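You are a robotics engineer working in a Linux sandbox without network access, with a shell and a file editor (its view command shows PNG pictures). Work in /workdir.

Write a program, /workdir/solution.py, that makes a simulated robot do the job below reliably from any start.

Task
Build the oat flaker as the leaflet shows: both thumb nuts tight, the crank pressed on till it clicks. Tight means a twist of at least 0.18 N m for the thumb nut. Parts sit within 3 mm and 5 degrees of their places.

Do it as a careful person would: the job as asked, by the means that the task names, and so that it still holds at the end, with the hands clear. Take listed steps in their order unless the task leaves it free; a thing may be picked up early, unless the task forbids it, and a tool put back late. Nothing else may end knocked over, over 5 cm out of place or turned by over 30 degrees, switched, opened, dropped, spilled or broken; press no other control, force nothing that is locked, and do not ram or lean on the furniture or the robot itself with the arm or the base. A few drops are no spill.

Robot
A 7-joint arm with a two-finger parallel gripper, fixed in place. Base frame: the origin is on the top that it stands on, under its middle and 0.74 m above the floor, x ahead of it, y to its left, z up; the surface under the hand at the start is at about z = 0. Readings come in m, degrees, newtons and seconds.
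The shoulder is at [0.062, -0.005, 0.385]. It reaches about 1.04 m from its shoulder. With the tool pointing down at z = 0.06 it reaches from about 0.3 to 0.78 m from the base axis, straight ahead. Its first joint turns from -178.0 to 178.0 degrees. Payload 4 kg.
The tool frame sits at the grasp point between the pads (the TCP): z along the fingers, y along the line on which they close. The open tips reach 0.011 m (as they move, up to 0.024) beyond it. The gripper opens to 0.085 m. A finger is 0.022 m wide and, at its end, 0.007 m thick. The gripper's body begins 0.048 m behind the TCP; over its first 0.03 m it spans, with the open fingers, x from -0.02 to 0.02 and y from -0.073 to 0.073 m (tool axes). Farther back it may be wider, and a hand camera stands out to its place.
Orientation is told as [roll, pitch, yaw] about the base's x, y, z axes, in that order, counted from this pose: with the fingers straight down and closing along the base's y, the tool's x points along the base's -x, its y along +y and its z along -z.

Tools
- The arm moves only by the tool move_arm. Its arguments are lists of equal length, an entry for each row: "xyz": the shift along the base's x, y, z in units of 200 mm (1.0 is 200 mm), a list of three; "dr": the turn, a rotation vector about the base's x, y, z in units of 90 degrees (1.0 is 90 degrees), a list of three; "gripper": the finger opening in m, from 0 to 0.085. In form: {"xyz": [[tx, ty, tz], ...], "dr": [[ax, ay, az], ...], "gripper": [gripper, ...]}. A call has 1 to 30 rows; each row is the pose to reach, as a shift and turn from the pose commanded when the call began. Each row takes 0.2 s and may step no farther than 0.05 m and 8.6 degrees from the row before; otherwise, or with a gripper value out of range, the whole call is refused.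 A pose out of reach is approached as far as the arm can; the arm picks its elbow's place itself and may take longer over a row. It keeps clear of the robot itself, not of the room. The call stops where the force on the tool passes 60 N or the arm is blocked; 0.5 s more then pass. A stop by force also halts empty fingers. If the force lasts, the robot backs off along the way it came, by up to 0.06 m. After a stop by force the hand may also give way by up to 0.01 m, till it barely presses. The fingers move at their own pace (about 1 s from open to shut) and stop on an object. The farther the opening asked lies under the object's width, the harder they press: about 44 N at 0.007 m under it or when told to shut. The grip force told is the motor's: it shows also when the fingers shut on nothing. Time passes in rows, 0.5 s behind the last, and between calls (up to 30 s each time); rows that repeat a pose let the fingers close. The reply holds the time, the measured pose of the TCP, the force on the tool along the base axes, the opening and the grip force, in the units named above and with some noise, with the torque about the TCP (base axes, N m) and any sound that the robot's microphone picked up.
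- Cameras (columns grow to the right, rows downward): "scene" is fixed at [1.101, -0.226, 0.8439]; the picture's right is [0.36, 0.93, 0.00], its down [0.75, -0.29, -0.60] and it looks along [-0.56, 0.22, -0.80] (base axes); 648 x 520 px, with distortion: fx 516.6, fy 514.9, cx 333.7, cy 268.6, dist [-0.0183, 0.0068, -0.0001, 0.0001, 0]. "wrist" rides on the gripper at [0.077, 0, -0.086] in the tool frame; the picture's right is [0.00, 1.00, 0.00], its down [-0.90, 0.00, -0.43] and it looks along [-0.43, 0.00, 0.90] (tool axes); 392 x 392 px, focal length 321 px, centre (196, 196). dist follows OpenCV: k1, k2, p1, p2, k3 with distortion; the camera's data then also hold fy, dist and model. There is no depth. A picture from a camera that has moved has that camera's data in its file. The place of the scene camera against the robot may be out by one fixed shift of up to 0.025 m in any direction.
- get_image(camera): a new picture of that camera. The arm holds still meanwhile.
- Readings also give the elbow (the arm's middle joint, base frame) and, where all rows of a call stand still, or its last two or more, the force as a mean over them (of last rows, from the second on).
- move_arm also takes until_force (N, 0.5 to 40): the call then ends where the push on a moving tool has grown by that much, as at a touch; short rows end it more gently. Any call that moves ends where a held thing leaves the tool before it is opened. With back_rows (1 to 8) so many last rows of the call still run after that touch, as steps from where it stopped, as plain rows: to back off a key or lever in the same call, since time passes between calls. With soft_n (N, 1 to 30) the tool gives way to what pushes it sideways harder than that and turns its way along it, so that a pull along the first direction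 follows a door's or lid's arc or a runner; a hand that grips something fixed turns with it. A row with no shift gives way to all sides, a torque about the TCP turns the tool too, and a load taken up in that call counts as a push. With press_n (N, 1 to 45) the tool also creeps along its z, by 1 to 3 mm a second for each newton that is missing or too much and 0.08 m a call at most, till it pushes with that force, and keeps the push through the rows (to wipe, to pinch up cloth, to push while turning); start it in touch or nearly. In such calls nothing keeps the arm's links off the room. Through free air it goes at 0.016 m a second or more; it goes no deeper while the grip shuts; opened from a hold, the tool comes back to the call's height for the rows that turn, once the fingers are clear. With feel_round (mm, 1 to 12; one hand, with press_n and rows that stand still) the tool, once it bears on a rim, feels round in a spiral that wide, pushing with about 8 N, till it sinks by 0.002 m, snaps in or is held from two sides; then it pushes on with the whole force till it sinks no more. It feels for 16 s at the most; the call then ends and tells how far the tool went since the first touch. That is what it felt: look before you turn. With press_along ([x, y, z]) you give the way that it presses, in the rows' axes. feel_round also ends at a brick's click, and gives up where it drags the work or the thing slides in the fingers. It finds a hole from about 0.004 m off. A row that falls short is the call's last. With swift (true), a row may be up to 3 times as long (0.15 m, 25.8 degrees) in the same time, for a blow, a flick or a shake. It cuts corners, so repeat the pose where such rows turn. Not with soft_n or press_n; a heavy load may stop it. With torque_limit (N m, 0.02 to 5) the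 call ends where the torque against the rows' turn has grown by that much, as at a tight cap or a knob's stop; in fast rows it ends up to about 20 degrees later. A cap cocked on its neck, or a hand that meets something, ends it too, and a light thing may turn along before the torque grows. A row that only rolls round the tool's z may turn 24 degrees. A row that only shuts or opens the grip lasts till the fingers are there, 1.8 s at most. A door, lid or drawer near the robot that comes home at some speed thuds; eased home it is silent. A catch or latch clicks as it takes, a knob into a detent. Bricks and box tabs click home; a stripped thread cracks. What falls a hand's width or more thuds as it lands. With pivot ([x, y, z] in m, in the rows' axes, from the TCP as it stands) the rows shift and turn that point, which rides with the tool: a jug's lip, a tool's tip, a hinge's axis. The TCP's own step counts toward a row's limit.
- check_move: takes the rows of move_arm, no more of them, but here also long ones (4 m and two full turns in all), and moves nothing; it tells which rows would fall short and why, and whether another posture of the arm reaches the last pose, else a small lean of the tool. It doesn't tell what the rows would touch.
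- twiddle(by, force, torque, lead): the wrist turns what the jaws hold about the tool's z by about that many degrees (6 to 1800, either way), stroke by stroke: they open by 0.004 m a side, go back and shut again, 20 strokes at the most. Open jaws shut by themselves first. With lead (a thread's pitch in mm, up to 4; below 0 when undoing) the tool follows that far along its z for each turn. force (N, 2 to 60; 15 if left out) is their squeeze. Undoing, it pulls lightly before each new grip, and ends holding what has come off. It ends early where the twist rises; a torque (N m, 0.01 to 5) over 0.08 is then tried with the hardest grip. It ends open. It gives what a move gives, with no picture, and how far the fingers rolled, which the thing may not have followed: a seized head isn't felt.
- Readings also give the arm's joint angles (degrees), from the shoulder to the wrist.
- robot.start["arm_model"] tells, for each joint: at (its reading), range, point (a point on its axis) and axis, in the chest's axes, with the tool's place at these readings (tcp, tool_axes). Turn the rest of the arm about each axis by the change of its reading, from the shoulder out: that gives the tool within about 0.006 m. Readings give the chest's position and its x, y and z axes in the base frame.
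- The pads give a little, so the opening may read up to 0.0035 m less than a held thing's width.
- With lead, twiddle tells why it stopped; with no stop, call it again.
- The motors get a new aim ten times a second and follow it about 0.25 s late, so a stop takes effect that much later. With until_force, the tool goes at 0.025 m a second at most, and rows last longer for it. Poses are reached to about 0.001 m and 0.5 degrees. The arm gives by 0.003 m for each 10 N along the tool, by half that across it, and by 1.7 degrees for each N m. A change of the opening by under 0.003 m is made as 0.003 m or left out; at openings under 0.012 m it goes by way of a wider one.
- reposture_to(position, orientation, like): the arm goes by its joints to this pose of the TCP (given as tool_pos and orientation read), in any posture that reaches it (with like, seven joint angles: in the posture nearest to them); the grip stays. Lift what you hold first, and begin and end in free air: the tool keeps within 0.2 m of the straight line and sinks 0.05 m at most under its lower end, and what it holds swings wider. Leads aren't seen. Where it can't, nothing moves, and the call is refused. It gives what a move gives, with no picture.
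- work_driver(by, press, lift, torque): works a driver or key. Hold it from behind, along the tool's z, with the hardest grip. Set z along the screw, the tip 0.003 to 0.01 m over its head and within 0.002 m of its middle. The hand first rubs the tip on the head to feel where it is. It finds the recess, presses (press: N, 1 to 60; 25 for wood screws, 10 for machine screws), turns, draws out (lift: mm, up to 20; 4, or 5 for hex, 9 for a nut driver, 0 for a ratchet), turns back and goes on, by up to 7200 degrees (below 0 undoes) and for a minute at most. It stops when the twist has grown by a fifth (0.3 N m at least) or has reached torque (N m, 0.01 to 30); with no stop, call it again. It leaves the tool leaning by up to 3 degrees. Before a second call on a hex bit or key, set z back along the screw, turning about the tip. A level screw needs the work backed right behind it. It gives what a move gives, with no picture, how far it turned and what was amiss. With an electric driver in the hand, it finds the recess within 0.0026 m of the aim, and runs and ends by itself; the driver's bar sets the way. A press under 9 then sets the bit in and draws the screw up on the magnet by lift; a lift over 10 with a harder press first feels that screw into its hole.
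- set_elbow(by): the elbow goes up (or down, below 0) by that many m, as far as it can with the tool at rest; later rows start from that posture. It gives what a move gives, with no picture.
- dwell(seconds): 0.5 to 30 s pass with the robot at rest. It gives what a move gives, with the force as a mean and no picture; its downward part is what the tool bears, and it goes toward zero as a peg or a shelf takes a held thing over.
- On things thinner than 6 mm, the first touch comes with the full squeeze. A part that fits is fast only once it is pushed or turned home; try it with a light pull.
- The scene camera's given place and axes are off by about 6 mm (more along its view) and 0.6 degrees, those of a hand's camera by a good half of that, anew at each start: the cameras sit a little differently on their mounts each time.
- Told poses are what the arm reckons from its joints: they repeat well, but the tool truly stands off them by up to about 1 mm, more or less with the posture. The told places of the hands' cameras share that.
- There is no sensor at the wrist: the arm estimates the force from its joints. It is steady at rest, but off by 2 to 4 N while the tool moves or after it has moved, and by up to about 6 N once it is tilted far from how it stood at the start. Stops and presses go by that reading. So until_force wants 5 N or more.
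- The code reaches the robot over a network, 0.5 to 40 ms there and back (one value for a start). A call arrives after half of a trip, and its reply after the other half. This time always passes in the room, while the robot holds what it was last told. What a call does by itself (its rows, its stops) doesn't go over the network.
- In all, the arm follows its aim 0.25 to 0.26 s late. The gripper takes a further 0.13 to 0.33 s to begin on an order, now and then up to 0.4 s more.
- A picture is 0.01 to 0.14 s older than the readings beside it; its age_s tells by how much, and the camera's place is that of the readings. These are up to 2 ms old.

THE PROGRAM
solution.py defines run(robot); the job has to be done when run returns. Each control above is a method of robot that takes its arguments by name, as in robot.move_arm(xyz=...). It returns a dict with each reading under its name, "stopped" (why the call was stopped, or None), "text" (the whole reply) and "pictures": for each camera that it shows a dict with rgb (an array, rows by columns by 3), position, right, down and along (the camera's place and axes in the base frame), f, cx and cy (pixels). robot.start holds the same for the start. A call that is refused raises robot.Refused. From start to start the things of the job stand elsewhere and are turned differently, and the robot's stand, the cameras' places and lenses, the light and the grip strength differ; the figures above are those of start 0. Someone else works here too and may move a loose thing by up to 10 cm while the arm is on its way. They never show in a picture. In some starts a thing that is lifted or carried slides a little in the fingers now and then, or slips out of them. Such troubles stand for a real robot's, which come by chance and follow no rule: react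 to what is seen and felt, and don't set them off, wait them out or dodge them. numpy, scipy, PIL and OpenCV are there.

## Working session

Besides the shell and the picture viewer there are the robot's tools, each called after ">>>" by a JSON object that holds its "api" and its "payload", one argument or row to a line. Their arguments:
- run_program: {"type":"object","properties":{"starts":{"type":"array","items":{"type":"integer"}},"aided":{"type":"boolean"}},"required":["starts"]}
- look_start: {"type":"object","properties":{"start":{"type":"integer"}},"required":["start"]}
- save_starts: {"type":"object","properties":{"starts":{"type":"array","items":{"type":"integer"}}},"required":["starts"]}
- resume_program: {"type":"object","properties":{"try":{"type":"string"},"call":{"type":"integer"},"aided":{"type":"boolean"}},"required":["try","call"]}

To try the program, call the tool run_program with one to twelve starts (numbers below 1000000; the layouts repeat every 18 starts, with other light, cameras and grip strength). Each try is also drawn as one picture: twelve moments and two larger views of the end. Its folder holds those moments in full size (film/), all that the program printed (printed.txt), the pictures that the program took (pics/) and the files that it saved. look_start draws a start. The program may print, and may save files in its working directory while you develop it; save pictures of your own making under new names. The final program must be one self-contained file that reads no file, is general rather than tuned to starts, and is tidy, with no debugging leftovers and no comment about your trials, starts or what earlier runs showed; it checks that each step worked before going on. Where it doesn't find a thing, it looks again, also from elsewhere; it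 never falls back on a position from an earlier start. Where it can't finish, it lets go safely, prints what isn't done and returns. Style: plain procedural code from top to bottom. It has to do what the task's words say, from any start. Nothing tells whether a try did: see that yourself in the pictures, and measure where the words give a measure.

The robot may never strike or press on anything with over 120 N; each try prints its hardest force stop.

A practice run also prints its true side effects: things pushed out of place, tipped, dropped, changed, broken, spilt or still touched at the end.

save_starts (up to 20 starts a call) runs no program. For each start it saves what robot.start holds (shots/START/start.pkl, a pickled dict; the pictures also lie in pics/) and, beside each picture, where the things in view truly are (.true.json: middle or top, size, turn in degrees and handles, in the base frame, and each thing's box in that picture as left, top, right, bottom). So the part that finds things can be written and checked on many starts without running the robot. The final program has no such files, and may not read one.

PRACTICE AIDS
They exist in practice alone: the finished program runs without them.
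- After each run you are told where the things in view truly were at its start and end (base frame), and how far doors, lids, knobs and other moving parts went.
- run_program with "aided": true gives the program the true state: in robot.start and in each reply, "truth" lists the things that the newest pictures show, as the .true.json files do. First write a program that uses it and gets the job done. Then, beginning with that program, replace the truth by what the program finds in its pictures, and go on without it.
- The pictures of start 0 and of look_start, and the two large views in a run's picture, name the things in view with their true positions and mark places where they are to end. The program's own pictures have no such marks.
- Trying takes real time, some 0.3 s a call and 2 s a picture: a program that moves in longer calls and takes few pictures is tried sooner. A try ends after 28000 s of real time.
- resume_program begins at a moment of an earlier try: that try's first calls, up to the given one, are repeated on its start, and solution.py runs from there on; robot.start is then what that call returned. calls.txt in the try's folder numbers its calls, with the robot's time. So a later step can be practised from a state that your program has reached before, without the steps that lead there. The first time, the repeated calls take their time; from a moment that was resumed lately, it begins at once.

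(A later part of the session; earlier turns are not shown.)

```bash
cd /workdir && ls && wc -l src/*
```

```text
both.sh
build.py
dev.py
dev_collect.py
dev_log.py
e1.py
e2.py
e3.py
e4.py
e5.py
e6.py
e7.py
e8.py
ed.py
kin.py
lg.sh
lib0.py
measure.py
mk.sh
mkgrips.py
mkset.py
pics
runs
shots
solution.py
src
start0
t1.py
t10.py
t11.py
t12.py
t13.py
t14.py
t15.py
t16.py
t17.py
t18.py
t19.py
t2.py
t20.py
t21.py
t22.py
t23.py
t24.py
t25.py
t26.py
t27.py
t28.py
t29.py
t3.py
t30.py
t4.py
t5.py
t6.py
t7.py
t8.py
t9.py
tl.py
tmp
   220 src/10_geometry.py
   182 src/20_parts.py
   279 src/30_arm.py
   173 src/40_camera.py
   145 src/50_fit.py
   250 src/60_search.py
   321 src/70_grips.py
   171 src/80_watching.py
   166 src/85_handling.py
    83 src/86_nudging.py
    97 src/87_fastening.py
    70 src/90_main.py
  2157 total
ed.py: sub/between/notes helpers for patching. mkgrips.py RUNS -> tmp/grips.pkl, t25.py = see_grip test
which_way_round widened (t26.py 0|1 n|b tests it; t27.py overlays)
which_way_round now edges only (met + explained): right on all on-edge cases
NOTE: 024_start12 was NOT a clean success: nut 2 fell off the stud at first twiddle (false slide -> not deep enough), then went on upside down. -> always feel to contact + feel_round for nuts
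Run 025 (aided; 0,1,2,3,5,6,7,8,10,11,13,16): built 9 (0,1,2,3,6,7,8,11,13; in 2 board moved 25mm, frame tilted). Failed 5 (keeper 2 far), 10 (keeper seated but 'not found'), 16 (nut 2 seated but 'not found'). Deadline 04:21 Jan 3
```

```bash
cd /workdir && cat src/10_geometry* src/20_parts* src/30_arm*
```

```text
"""Builds the oat flaker as its leaflet shows.

Every part is described by a few convex solids. These serve to fit the part's outline
in the wrist camera's pictures, and to plan grips and paths that touch nothing else.
A pose is a 4 x 4 matrix; lengths are in metres unless they are marked as mm.
"""
import functools
import itertools

import cv2
import numpy as np
from scipy.spatial.transform import Rotation

MM = 0.001
X, Y, Z = np.eye(3)


# ---------------------------------------------------------------- poses

def unit(v):
    v = np.asarray(v, float)
    return v / np.maximum(np.linalg.norm(v, axis=-1, keepdims=True), 1e-12)


def pose(position=(0, 0, 0), rotation=None):
    T = np.eye(4)
    T[:3, 3] = position
    if rotation is not None:
        T[:3, :3] = rotation
    return T


def spin(axis, degrees):
    return Rotation.from_rotvec(unit(axis) * degrees, degrees=True).as_matrix()


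def turn(axis, degrees):
    return pose(rotation=spin(axis, degrees))


def shifted(T, shift):
    return pose(shift) @ T


def inverse(T):
    return pose(-T[:3, 3] @ T[:3, :3], T[:3, :3].T)


def apply(T, points):
    return np.asarray(points) @ T[:3, :3].T + T[:3, 3]


def difference(A, B):
    """The turn (rotation vector, radians) and the shift that lead from pose B to pose A."""
    return np.r_[Rotation.from_matrix(A[:3, :3] @ B[:3, :3].T).as_rotvec(), A[:3, 3] - B[:3, 3]]


def nudged(T, step):
    return pose(T[:3, 3] + step[3:], Rotation.from_rotvec(step[:3]).as_matrix() @ T[:3, :3])


def gap(A, B):
    """Distance and angle (degrees) between two poses."""
    d = difference(A, B)
    return np.linalg.norm(d[3:]), np.degrees(np.linalg.norm(d[:3]))


def angle(a, b):
    return np.degrees(np.arccos(np.clip(unit(a) @ unit(b), -1, 1)))


def aligning(a, b):
    """The smallest rotation that takes direction a to direction b."""
    axis = np.cross(a, b)
    if np.linalg.norm(axis) < 1e-9:
        axis = np.cross(a, X if abs(unit(a)[0]) < 0.9 else Y)
    return spin(axis, angle(a, b))


def heading(degrees):
    return spin(Z, degrees) @ X


# ---------------------------------------------------------------- solids and models

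COLOURS = ["wood", "brass", "green", "red", "white", "steel", "black", "board"]


def solid(ring_a, ring_b, colour="black"):
    """A convex solid between two rings of corners (mm): its faces and its edges."""
    a, b = np.array(ring_a) * MM, np.array(ring_b) * MM
    n = len(a)
    corners = np.vstack([a, b])
    cap = np.cross(a[1] - a[0], a[2] - a[1])
    normals = unit(np.vstack([np.cross(np.roll(a, -1, 0) - a, b - a), cap, cap]))
    anchors = np.vstack([a, a[0], b[0]])
    normals *= np.sign(((anchors - corners.mean(0)) * normals).sum(1))[:, None]
    edges = []
    for i in range(n):
        j = (i + 1) % n
        edges += [(a[i], a[j], normals[i], normals[n]), (b[i], b[j], normals[i], normals[n + 1]),
                  (a[j], b[j], normals[i], normals[j])]
    return {"corners": corners, "normals": normals, "offsets": (normals * anchors).sum(1),
            "edges": edges, "colour": COLOURS.index(colour)}


def box(xs, ys, zs, colour="black"):
    ring = [(xs[0], ys[0]), (xs[1], ys[0]), (xs[1], ys[1]), (xs[0], ys[1])]
    return solid([(x, y, zs[0]) for x, y in ring], [(x, y, zs[1]) for x, y in ring], colour)


def circle(centre, axis, radius, sides=24):
    a = np.arange(sides)[:, None] * 2 * np.pi / sides
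    u = unit(np.cross(axis, X if abs(axis[0]) < 0.9 else Y))
    return np.asarray(centre) + radius * 1.005 * (np.cos(a) * u + np.sin(a) * np.cross(axis, u))


def cone(origin, axis, span, radii, colour="black", sides=24):
    radii = np.broadcast_to(radii, 2)
    return solid(*[circle(origin + axis * s, axis, r, sides) for s, r in zip(span, radii)], colour)


def rounded(xs, ys, z, radius):
    """The corners of a level rectangle with rounded corners."""
    centres = [(xs[1] - radius, ys[1] - radius), (xs[0] + radius, ys[1] - radius),
               (xs[0] + radius, ys[0] + radius), (xs[1] - radius, ys[0] + radius)]
    return np.array([(x, y, z) + radius * heading(90 * k + a)
                     for k, (x, y) in enumerate(centres) for a in (0, 22.5, 45, 67.5, 90)])


def distance(shape, points):
    """How far points in a model's own frame lie outside it (below zero: inside)."""
    depth = points @ shape["normals"].T - shape["offsets"]
    return np.maximum.reduceat(depth, shape["starts"], axis=1).min(1)


def model(solids, rims=(), spacing=2.0 * MM):
    """Joins solids and the rims of their holes (ring, face normal); samples all true edges."""
    corners = np.vstack([s["corners"] for s in solids])
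    middle = (corners.min(0) + corners.max(0)) / 2
    shape = {"solids": solids, "corners": corners, "middle": middle,
             "radius": np.linalg.norm(corners - middle, axis=1).max(),
             "normals": np.vstack([s["normals"] for s in solids]),
             "offsets": np.concatenate([s["offsets"] for s in solids]),
             "starts": np.cumsum([0] + [len(s["normals"]) for s in solids[:-1]])}
    edges = [e + (s["colour"],) for s in solids for e in s["edges"]]
    for ring, normal in rims:
        edges += [(a * MM, b * MM, normal, normal, 0) for a, b in zip(ring, np.roll(ring, -1, 0))]
    rows = []
    for a, b, first, second, colour in edges:
        count = max(1, round(np.linalg.norm(b - a) / spacing + 0.01))
        along = (np.arange(count)[:, None] + 0.5) / count
        rows.append(np.c_[a + along * (b - a), np.tile(np.r_[unit(b - a), first, second, colour], (count, 1))])
    point, tangent, first, second, colour = np.split(np.vstack(rows), [3, 6, 9, 12], axis=1)
    bend = (first * second).sum(1)
    rim, sharp = bend > 0.9999, bend < 0.85

    def inside(a, b):
        return distance(shape, point + 0.2 * MM * (a * first + b * second)) < 0

    beside = inside(1, -1).astype(int) + inside(-1, 1)
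    seam = sharp & ((beside == 2) | ((beside == 1) & ~inside(1, 1)))
    keep = rim | ~(seam | (distance(shape, point) < -0.1 * MM))
    shape.update(point=point[keep], tangent=tangent[keep], first=first[keep], second=second[keep],
                 crease=(sharp | rim)[keep], rim=rim[keep], colour=colour[keep, 0])
    return shape


def joined(shape, other, T):
    """A model with another one fixed to it at a pose."""
    R, normals = T[:3, :3].T, other["normals"] @ T[:3, :3].T
    added = {"normals": normals, "offsets": other["offsets"] + normals @ T[:3, 3],
             "starts": other["starts"] + len(shape["normals"])}
    added.update({key: apply(T, other[key]) for key in ("corners", "point", "skin")})
    added.update({key: other[key] @ R for key in ("tangent", "first", "second")})
    added.update({key: other[key] for key in ("crease", "rim", "colour")})
    whole = {key: np.concatenate([shape[key], added[key]]) for key in added}
    points, areas, colours = other["patches"]
    whole["patches"] = [np.concatenate(both) for both in zip(shape["patches"], (apply(T, points), areas @ R, colours))]
    whole["solids"] = shape["solids"] + [{"corners": apply(T, s["corners"])} for s in other["solids"]]
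    whole["middle"] = (whole["corners"].min(0) + whole["corners"].max(0)) / 2
    whole["radius"] = np.linalg.norm(whole["corners"] - whole["middle"], axis=1).max()
    return whole


def patches(shape, count=150):
    """Equal patches of a model's outer faces: their middles, area vectors and colours."""
    rows = []
    for s in shape["solids"]:
        a, b = np.split(s["corners"], 2)
        for i in range(len(a)):
            j = (i + 1) % len(a)
            for corners, face in (((a[i], a[j], b[i]), i), ((b[i], b[j], a[j]), i),
                                  ((a[i], a[j], a.mean(0)), -2), ((b[i], b[j], b.mean(0)), -1)):
                rows.append(np.r_[np.ravel(corners), s["normals"][face], s["colour"]])
    rows = np.array(rows)
    rows = rows[np.lexsort(np.round(rows[:, 9:12], 1).T)]
    area = np.cumsum(np.linalg.norm(np.cross(rows[:, 3:6] - rows[:, :3], rows[:, 6:9] - rows[:, :3]), axis=1)) / 2
    rows = rows[np.searchsorted(area, (np.arange(count) + 0.5) / count * area[-1])]
    u, v = ((np.arange(count)[:, None] + 0.5) * (0.7548777, 0.5698403) % 1).T[..., None]
    u, v = np.where(u + v > 1, 1 - u, u), np.where(u + v > 1, 1 - v, v)
    points = rows[:, :3] * (1 - u - v) + rows[:, 3:6] * u + rows[:, 6:9] * v
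    outer = distance(shape, points + 0.3 * MM * rows[:, 9:12]) > 0
    return points[outer], rows[outer, 9:12] * area[-1] / count, rows[outer, 12].astype(int)


def blocked(shape, points, eye, swell):
    """Which of the points a model, swollen by so much, hides from the eye (all in its frame)."""
    hidden = np.zeros(len(points), bool)
    rays = unit(points - eye)
    towards = shape["middle"] - eye
    near = np.flatnonzero(towards @ towards - (rays @ towards) ** 2 < (shape["radius"] + abs(swell)) ** 2)
    if len(near):
        slope = (eye - points[near]) @ shape["normals"].T
        slope[np.abs(slope) < 1e-12] = 1e-12
        t = (shape["offsets"] + swell - points[near] @ shape["normals"].T) / slope
        enter = np.maximum.reduceat(np.where(slope < 0, t, 0), shape["starts"], axis=1)
        leave = np.minimum.reduceat(np.where(slope > 0, t, 1), shape["starts"], axis=1)
        hidden[near] = (np.maximum(enter, 0) < np.minimum(leave, 1)).any(1)
    return hidden


# ---------------------------------------------------------------- the parts (mm)

ORIGIN = np.zeros(3)
BOARD_TOP = 14 * MM


def holes(axis, height, places):
    """The rims, on both faces, of upright holes at (place along the axis, radius)."""
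    return [(circle(axis * at + Z * z, Z, r), Z * side) for at, r in places for z, side in ((0, -1), (height, 1))]


def frame_model():
    solids = [box((-70, 70), (-60, 60), (0, 15.3), "black"), box((-31.2, 31.2), (38.2, 50), (15.3, 60.4), "wood")]
    for side in (-1, 1):
        solids.append(box(sorted((side * 31.2, side * 52.8)), (-49.8, 49.8), (15.3, 71.2), "wood"))
        for y, radius, top in ((-36, 2.9, 101.8), (0, 3.9, 124), (36, 2.9, 101.8)):
            foot = np.array([side * 42, y, 0])
            solids += [cone(foot, Z, (71.2, top - 1), radius, "steel", 16),
                       cone(foot, Z, (top - 1, top), (radius, radius - 1), "steel", 16)]
    return model(solids, spacing=3 * MM)


def scoop_model():
    xs, ys = (-29, 29), (-42.8, 42.8)
    return model([solid(rounded(xs, ys, 0, 4), rounded(xs, ys, 36, 4), "green"),
                  cone(Z * 20, -Y, (42.8, 52), 3.8, "wood"), cone(Z * 20, -Y, (52, 59.7), 7.9, "wood")],
                 [(rounded((-26.6, 26.6), (-40.4, 40.4), 36, 2), Z)])


def bearing_model():
    blocks = [box((-8, 8), ys, (12.5, 21), "white") for ys in ((-48, -20), (-11, 11), (20, 48))]
    return model([box((-8, 8), (-48, 48), (0, 12.5), "white")] + blocks,
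                 holes(Y, 21, ((-36, 3.5), (0, 4.5), (36, 3.5))))


def roller_model(colour, end):
    return model([cone(ORIGIN, X, (-32, 32), 15, colour), cone(ORIGIN, X, (-51.7, -32), 3.9, "steel", 16),
                  cone(ORIGIN, X, (32, end), 3.9, "steel", 16)])


def lathe_model(colour, sections, rims=()):
    return model([cone(ORIGIN, Z, span, radii, colour, 36) for span, radii in sections],
                 [(circle(Z * z, Z, r, 36), Z * side) for z, r, side in rims])


MODELS = {
    "frame": frame_model(),
    "scoop": scoop_model(),
    "bearing": bearing_model(),
    "idle roller": roller_model("steel", 51.7),
    "drive roller": roller_model("brass", 77.5),
    "keeper": model([box((-8, 8), (-48, 48), (0, 12), "black")], holes(Y, 12, ((-36, 3.5), (0, 4.5), (36, 3.5)))),
    "bridge": model([box((-56, 56), (-24, 24), (0, 8), "wood")], holes(X, 8, ((-42, 4.6), (0, 15.7), (42, 4.6)))),
    "nut": lathe_model("brass", (((0, 4), 8), ((4, 13.8), 12.7)), ((0, 4.6, -1), (13.8, 4.6, 1))),
    "hopper": lathe_model("green", (((0, 7), 14.7), ((7, 21), 20.5), ((21, 42.5), (20.5, 29)), ((42.5, 66), 29)),
                          ((66, 25.9, 1),)),
    "lid": lathe_model("wood", (((0, 6), 25), ((6, 11), 29.3), ((11, 19), 8.1), ((19, 31), 10.8))),
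    "crank": model([cone(ORIGIN, X, (0, 22.2), 10, "steel"), box((16.7, 20.7), (-5.9, 5.9), (-52, 0), "steel")]
                   + [cone(-Z * 50, X, span, radii, "red") for span, radii in
                      (((20.7, 22.6), (7.8, 9.65)), ((22.6, 50.8), 9.65), ((50.8, 52.7), (9.65, 7.8)))],
                   [(circle(ORIGIN, X, 4.4), -X)]),
    "board": model([solid(*[rounded((-430, 430), (-120, 120), z, 20) for z in (0, 14)], "board")], spacing=10 * MM),
    "leaflet": model([solid(*[[(x, 0, 0), (x, 134, 265), (x, 140, 265), (x, 193, 0)] for x in (-210, 210)], "white")],
                     spacing=10 * MM),
    "table": model([box((-2000, 2000), (-2000, 2000), (-300, 0))], spacing=1),
    "stand": model([box((-115, 115), (-135, 220), (0, 103)), cone(X * 60, Z, (103, 440), 55, sides=12),
                    cone(np.array([-75, 160, 0]), Z, (103, 900), 50, sides=12)], spacing=1),
    "rest": model([box((-45, 45), (-18, 18), (0, 8))], spacing=1),
    "cradle": model([box((-12, 12), (-18, 18), (0, 4))], spacing=1),
    "room": model([box(sorted((side * near, side * 1500)), (-700, 700), (0, high))
                   for side in (-1, 1) for near, high in ((565, 125), (800, 500))], spacing=1),
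    "unknown": model([box((-520, 520), (-420, 420), (0, 275))], spacing=1),
}
ROUND = ("nut", "hopper", "lid")
KINDS = {name: name.rstrip(" 12") for name in (
    "frame", "scoop", "hopper", "crank", "drive roller", "bridge", "lid", "nut 1", "nut 2", "keeper 1", "keeper 2",
    "bearing 1", "bearing 2", "idle roller")}

FLOOR = ("table", "board")
WORLD = {}


def put(name, kind, T):
    WORLD[name] = {"kind": kind, "T": T}


def shape_of(name):
    return MODELS[WORLD[name]["kind"]]


def middle_of(name):
    return apply(WORLD[name]["T"], shape_of(name)["middle"])


def off_board(point):
    """How far a point lies beyond the board's edge, seen from above (below zero: within it)."""
    return (np.abs(apply(inverse(WORLD["board"]["T"]), point)[:2]) - (0.43, 0.12)).max()


def surface(solids, spacing):
    """Points spread over the faces of solids."""
    def between(a, b):
        count = int(np.ceil(np.linalg.norm(b - a, axis=-1).max() / spacing)) + 1
        return np.linspace(a, b, count)

    points = []
    for s in solids:
        a, b = np.split(s["corners"], 2)
        for i in range(len(a)):
            j = (i + 1) % len(a)
            edge = between(np.array([a[i], b[i]]), np.array([a[j], b[j]]))
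            points.append(between(edge[:, 0], edge[:, 1]).reshape(-1, 3))
            points += [between(edge[:, k], ring.mean(0) + 0 * edge[:, k]).reshape(-1, 3) for k, ring in enumerate((a, b))]
    points = np.vstack(points)
    _, first = np.unique(np.round(points / spacing), axis=0, return_index=True)
    return np.vstack([points[first]] + [s["corners"] for s in solids if len(s["corners"]) <= 16])


def clearance(points, skip=(), limit=0.03):
    """The least distance of the points from the known things, up to the limit."""
< truncated lines 343-367 >
...h(opening):
    """How far the finger tips stand out beyond the tool's centre."""
    return np.sqrt(0.0571 ** 2 - (opening / 2 - 0.005) ** 2) - 0.0323


def hand_shape(opening):
    """The hand at an opening: its fingers as a model, and fine and coarse points on all of it."""
    key = round(opening / MM)
    if key not in HAND_SHAPES:
        half, tip = key / 2, tip_reach(key * MM) / MM
        pads, links = [], []
        for side in (-1, 1):
            pads += [box((-11, 11), sorted((side * half, side * (half + 7.5))), (tip - 37.5, tip)),
                     box((-8, 8), sorted((side * (half + 7.5), side * (half + 13.5))), (tip - 37.5, tip - 6))]
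            outline = np.float32([(half + 1, tip - 38), (half + 14, tip - 36), (half + 32, tip - 42),
                                  (63 + 0.2 * half, -62 - 0.6 * half), (60, -98), (8, -98)])
            outline = cv2.convexHull(outline)[:, 0].astype(float)
            links.append(solid(*[[(x, side * y, z) for y, z in outline] for x in (-19.5, 19.5)]))
        palm = [(-22, -48), (22, -48), (43, -80), (43, -100), (-43, -100), (-43, -80)]
        links.append(solid(*[[(x, y, z) for y, z in palm] for x in (-19.5, 19.5)]))
        body = [cone(ORIGIN, Z, (-280, -95), 40, sides=16), box((-57, -30), (-15, 15), (-124, -83)),
                box((35, 99), (-16, 16), (-125, -80)), box((35, 81), (-48, 48), (-170, -134))]
        HAND_SHAPES[key] = {
            "model": model(pads + links, spacing=1), "whole": model(pads + links + body, spacing=1),
            "fine": np.vstack([surface(pads, 3 * MM), surface(links, 6 * MM), surface(body, 12 * MM)]),
            "coarse": np.vstack([surface(pads, 9 * MM), surface(links + body, 18 * MM)])}
    return HAND_SHAPES[key]


for part_shape in MODELS.values():
    part_shape["patches"] = patches(part_shape, 150 if part_shape["radius"] < 0.08 else 400)
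    if part_shape["radius"] < 0.15:
        part_shape["skin"] = surface(part_shape["solids"], 5 * MM)
scoop_skin = MODELS["scoop"]["skin"]
MODELS["scoop"]["skin"] = scoop_skin[(np.abs(scoop_skin[:, :2]) > (0.026, 0.04)).any(1) | (scoop_skin[:, 2] < MM)]
BARE_FRAME = MODELS["frame"]


# ---------------------------------------------------------------- the arm

STATE = {}
TOOL_DOWN = np.diag([-1.0, 1.0, -1.0])
JOINT_MARGIN = np.radians([8, 6, 8, 3, 8, 6, 14])


def forward(q):
    """Tool poses, joint points and joint axes for rows of joint angles."""
    arm = STATE["arm"]
    R, t = np.tile(np.eye(3), (len(q), 1, 1)), np.zeros((len(q), 3))
    points, axes = [], []
    for j in range(7):
        points.append(R @ arm["point"][j] + t)
        axes.append(R @ arm["axis"][j])
        R = R @ Rotation.from_rotvec((q[:, j] - arm["at"][j])[:, None] * arm["axis"][j]).as_matrix()
        t = points[-1] - R @ arm["point"][j]
    T = np.tile(np.eye(4), (len(q), 1, 1))
    T[:, :3, :3], T[:, :3, 3] = R @ arm["tool"][:3, :3], R @ arm["tool"][:3, 3] + t
    return T, np.stack(points, 1), np.stack(axes, 1)


def rough_postures(tools):
    """Joint angles, with the elbow up, that come close to the tool poses."""
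    home, points, _ = (a[0] for a in forward(np.zeros((1, 7))))
    upper, fore = points[3, 2] - points[1, 2], points[5, 2] - points[3, 2]
    wrist = tools[:, :3, 3] - (home[2, 3] - points[5, 2]) * tools[:, :3, 2] - points[1] * (1, 0, 1)
    out = np.hypot(wrist[:, 0], wrist[:, 1])
    bend = np.arccos(np.clip(((wrist ** 2).sum(1) - upper ** 2 - fore ** 2) / (2 * upper * fore), -0.99, 0.995))
    q = np.zeros((len(tools), 7))
    q[:, 0], q[:, 3] = np.arctan2(wrist[:, 1], wrist[:, 0]), bend
    q[:, 1] = np.arctan2(out, wrist[:, 2]) - np.arctan2(fore * np.sin(bend), upper + fore * np.cos(bend))
    forearm = Rotation.from_euler("ZY", np.c_[q[:, 0], q[:, 1] + bend]).as_matrix()
    M = forearm.transpose(0, 2, 1) @ tools[:, :3, :3] @ home[:3, :3].T
    ahead, aside = M[:, 0, 2], M[:, 1, 2]
    side = np.where(ahead < -0.25 * np.abs(aside), -1, 1)
    q[:, 4] = -np.where(np.abs(aside) < 0.2, np.arctan(ahead * aside / (ahead ** 2 + 0.05)),
                        np.arctan2(side * aside, side * ahead))
    q[:, 5] = np.arctan2(ahead * np.cos(q[:, 4]) - aside * np.sin(q[:, 4]), M[:, 2, 2])
    rest = Rotation.from_euler("ZY", np.c_[-q[:, 4], q[:, 5]]).as_matrix().transpose(0, 2, 1) @ M
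    q[:, 6] = -np.arctan2(rest[:, 1, 0], rest[:, 0, 0])
    return q


def within_range(q):
    """Which postures keep well off the joints' limits, with the elbow up and bent."""
    low, high = STATE["arm"]["range"].T
    return ((q > low + JOINT_MARGIN) & (q < high - JOINT_MARGIN)).all(1) & (np.abs(q[:, 2]) < 0.7) & (q[:, 3] > 0.28)


def postures(tools, like=None):
    """Joint angles for tool poses, near to given ones if any, and whether each lies well within the arm's range."""
    tools = np.reshape(tools, (-1, 4, 4))
    q = rough_postures(tools) if like is None else np.tile(like, (len(tools), 1))
    for _ in range(5 if like is None else 8):
        T, points, axes = forward(q)
        error = np.c_[tools[:, :3, 3] - T[:, :3, 3],
                      0.3 * Rotation.from_matrix(tools[:, :3, :3] @ T[:, :3, :3].transpose(0, 2, 1)).as_rotvec()]
        J = np.concatenate([np.cross(axes, T[:, None, :3, 3] - points), 0.3 * axes], 2)
        step = (J @ np.linalg.solve(J.transpose(0, 2, 1) @ J + 1e-5 * np.eye(6), error[..., None]))[..., 0]
        q += step / np.maximum(1, np.abs(step).max(1, keepdims=True) / 0.3)
    return q, (np.linalg.norm(error, axis=1) < 1.5 * MM) & within_range(q)


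def connect(robot):
    start, arm = robot.start, robot.start["arm_model"]
    chest = pose(start["chest position"], np.array(start["chest axes"]).T)
    STATE.clear()
    STATE["arm"] = {"at": np.radians(arm["at"]), "range": np.radians(arm["range"]),
                    "point": apply(chest, arm["point"]), "axis": unit(np.array(arm["axis"]) @ chest[:3, :3].T),
                    "tool": chest @ pose(arm["tcp"], Rotation.from_matrix(np.array(arm["tool_axes"]).T).as_matrix())}
    STATE.update(robot=robot, opening=0.085, held=None, seated={}, lost={}, failed=[], clicked=False, shoved=0, stops=0)
    note(start)
    MODELS["frame"] = BARE_FRAME
    WORLD.clear()
    put("table", "table", pose())
    put("stand", "stand", pose())


def tool():
    reply = STATE["reply"]
    return pose(reply["tool_pos"], Rotation.from_euler("xyz", reply["orientation"], degrees=True).as_matrix() @ TOOL_DOWN)


def joints():
    return np.radians(STATE["reply"]["joint angles"])


def width():
    return STATE["reply"]["width"]


def force():
    return np.array(STATE["reply"].get("mean force", STATE["reply"]["contact_force"]))


def note(reply, told=None):
    """Keeps a reply, and the pose from which the next rows count; False if the call was stopped."""
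    STATE["reply"] = reply
    STATE["clicked"] |= any(word in str(reply.get("heard")) for word in ("snap", "click"))
    followed = told is not None and not reply.get("stopped")
    if followed:
        off, turned = gap(told, tool())
        followed = off < 1.2 * MM + 0.3 * MM * max(0, np.linalg.norm(force()) - 3) and turned < 1
    STATE["aim"] = told if followed else tool()
    return not reply.get("stopped")


def move(goal, opening=None, step=0.03, rest=0, **options):
    """Moves the tool along a straight line; False if the move was stopped or fell short."""
    if opening is not None:
        STATE["opening"] = float(np.clip(opening, 0, 0.085))
    while True:
        start = STATE["aim"]
        way = difference(goal, start)
        count = max(1, int(np.ceil(max(np.linalg.norm(way[3:]) / step, np.degrees(np.linalg.norm(way[:3])) / 7))))
        shares = np.arange(1, min(count, 30 - rest) + 1) / count
        rows = np.r_[shares, [shares[-1]] * rest][:, None] * way
        reply = STATE["robot"].move_arm(xyz=(rows[:, 3:] / 0.2).tolist(), dr=(np.degrees(rows[:, :3]) / 90).tolist(),
                                        gripper=[STATE["opening"]] * len(rows), **options)
        end = nudged(start, rows[-1])
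        if not note(reply, None if "press_n" in options else end) or gap(end, tool())[0] > 0.015:
            return False
        if shares[-1] == 1:
            return True


def fingers(opening):
    return move(STATE["aim"], opening)


def settle(goal):
    """Moves through free air, and corrects once if the reading stays off the goal."""
    if not move(goal):
        return False
    off, turned = gap(goal, tool())
    if off < 0.6 * MM and turned < 0.35:
        return True
    STATE["aim"] = tool()
    return move(goal)


def carried(tools, opening, detail="coarse"):
    """Points on the hand, and on what it holds, at each of the tool poses."""
    points = hand_shape(opening)[detail]
    if STATE["held"]:
        points = np.vstack([points, apply(STATE["held"]["grip"], MODELS[STATE["held"]["kind"]]["skin"])])
    tools = np.reshape(tools, (-1, 4, 4))
    return points @ tools[:, :3, :3].transpose(0, 2, 1) + tools[:, None, :3, 3]


def links_clear(q):
    """Whether the forearm and the wrist keep off the things on the table."""
    points = forward(np.atleast_2d(q))[1]
    bones = np.linspace(points[:, 3], points[:, 5], 7)
    return clearance(bones, ("stand",), 0.07) > 0.06 and clearance(points[:, 5], (), 0.07) > 0.06


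def line(a, b, step=0.012):
    way = difference(b, a)
    count = int(np.ceil(max(np.linalg.norm(way[3:]), 0.15 * np.linalg.norm(way[:3])) / step)) + 1
    return np.array([nudged(a, s * way) for s in np.linspace(0, 1, max(count, 2))])


def line_reachable(tools, q):
    """Whether the arm can follow the tool poses from a posture at the first of them."""
    q, ok = postures(tools, q)
    return ok.all() and links_clear(q)


def knots_between(q, q_goal, pieces):
    """Postures that lead from one to another in so many pieces, bent so that the tool keeps to its straight line."""
    knots = np.linspace(q, q_goal, pieces + 1)
    wanted = np.linspace(*forward(knots[[0, -1]])[0][:, :3, 3], pieces + 1)
    for _ in range(5 * (pieces > 1)):
        T, points, axes = forward(knots)
        J = np.cross(axes, T[:, None, :3, 3] - points)[:, [0, 1, 3]]
        step = J @ np.linalg.solve(J.transpose(0, 2, 1) @ J + 2e-3 * np.eye(3), (wanted - T[:, :3, 3])[..., None])
        knots[:, [0, 1, 3]] += step[..., 0]
    return knots


def leg(start, q, goal, q_goal, opening):
    """A free way between two poses and their postures, straight or by the joints, as steps. None if there is none."""
    margin = min(0.014, min(clearance(carried(T, opening), limit=0.016) for T in (start, goal)) - 1.5 * MM)
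    if np.abs(q_goal - q).max() < 0.7 and np.abs(q_goal - postures(goal, q)[0]).max() < 0.25:
        tools = line(start, goal)
        if line_reachable(tools, q) and clearance(carried(tools, opening), limit=0.015) > margin:
            return [{"goal": goal, "q": q_goal, "straight": True}]
    for pieces in (1, 2, 3, 5):
        knots = knots_between(q, q_goal, pieces)
        path = np.concatenate([np.linspace(a, b, int(np.abs(b - a).max() / 0.04) + 3) for a, b in zip(knots, knots[1:])])
        tools = forward(path)[0]
        swing = np.linalg.norm(tools[:, None, :3, 3] - np.linspace(start, goal, 40)[:, :3, 3], axis=2).min(1).max()
        if swing > (0.045 if STATE["held"] else 0.09) or np.abs(np.diff(knots, axis=0)).max() > 2.4:
            continue
        if (within_range(knots[1:-1]).all() and links_clear(path)
                and clearance(carried(tools, opening), limit=0.02) > max(margin, 0.012)):
            goals = [*forward(knots)[0][1:-1], goal]
            return [{"goal": T, "q": knot, "straight": False} for T, knot in zip(goals, knots[1:])]
        break
    return None


def route(goal, opening):
    """Steps that lead to the goal, over the things between if need be. None if there is no way."""
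    q_goal, ok = postures(goal)
    ends = (tool(), joints()), (goal, q_goal[0])
    detours = [(rise, back) for rise in (0, 0.03, 0.06, 0.1, 0.15, 0.2, 0.27) for back in (0, 0.06)]

    @functools.cache
    def beside(end, rise, back):
        """A pose off the start (0) or the goal (1), its posture, and the steps from or to that end."""
        T, q = ends[end]
        if not rise + back:
            return T, q, []
        off = shifted(T, rise * Z - back * T[:3, 2])
        for like in (q, None):
            (q_off,), (fits,) = postures(off, like)
            steps = fits and leg(*((off, q_off, T, q) if end else (T, q, off, q_off)), opening)
            if steps:
                return off, q_off, steps
        return None

    pairs = sorted(itertools.product(detours, repeat=2),
                   key=lambda pair: np.sum(pair) + 0.04 * np.count_nonzero(np.sum(pair, 1)) + 0.1 * np.sum(pair, 0)[1])
    for arch, (first, last) in itertools.product((0, 0.12, 0.25), pairs) if ok[0] else ():
        if not (beside(0, *first) and beside(1, *last)):
            continue
        (here, q, steps), (there, q_there, closing) = beside(0, *first), beside(1, *last)
        if arch:
            halfway = knots_between(q, q_there, 2)[1]
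            top = shifted(forward(halfway[None])[0][0], arch * Z)
            (q_top,), (fits,) = postures(top, halfway)
            upward = fits and leg(here, q, top, q_top, opening)
            if not upward:
                continue
            here, q, steps = top, q_top, steps + upward
        across = leg(here, q, there, q_there, opening)
        if across:
            return steps + across + closing
    return None


def swing_to(goal, q, halvings=3):
    """Goes to a pose by the joints; in shorter pieces of the same way if the arm won't take it in one."""
    robot = STATE["robot"]
    angles = Rotation.from_matrix(goal[:3, :3] @ TOOL_DOWN).as_euler("xyz", degrees=True)
    try:
        return note(robot.reposture_to(position=goal[:3, 3].tolist(), orientation=angles.tolist(), like=np.degrees(q).tolist()))
    except robot.Refused:
        if not halvings:
            return move(goal)
    halfway = (joints() + q) / 2
    return swing_to(forward(halfway[None])[0][0], halfway, halvings - 1) and swing_to(goal, q, halvings - 1)


def travel(goal, opening=None):
    """Takes the hand through free air to a pose; False if there is no way or it was stopped."""
    if opening is not None and abs(opening - STATE["opening"]) > MM:
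        if clearance(carried(tool(), opening)) < 4 * MM:
            move(tool() @ pose(-0.04 * Z))
        fingers(opening)
    for _ in range(3):
        steps = route(goal, width())
        if steps is None:
            return False
        for step in steps:
            went = move(step["goal"]) if step["straight"] else swing_to(step["goal"], step["q"])
            if STATE["reply"].get("stopped"):
                STATE["stops"] += 1
                return False
            if not went or step is not steps[-1] and np.abs(joints() - step["q"]).max() > 0.3:
                break
        if gap(goal, tool())[0] < 4 * MM and gap(goal, tool())[1] < 2:
            return True
    return False
```

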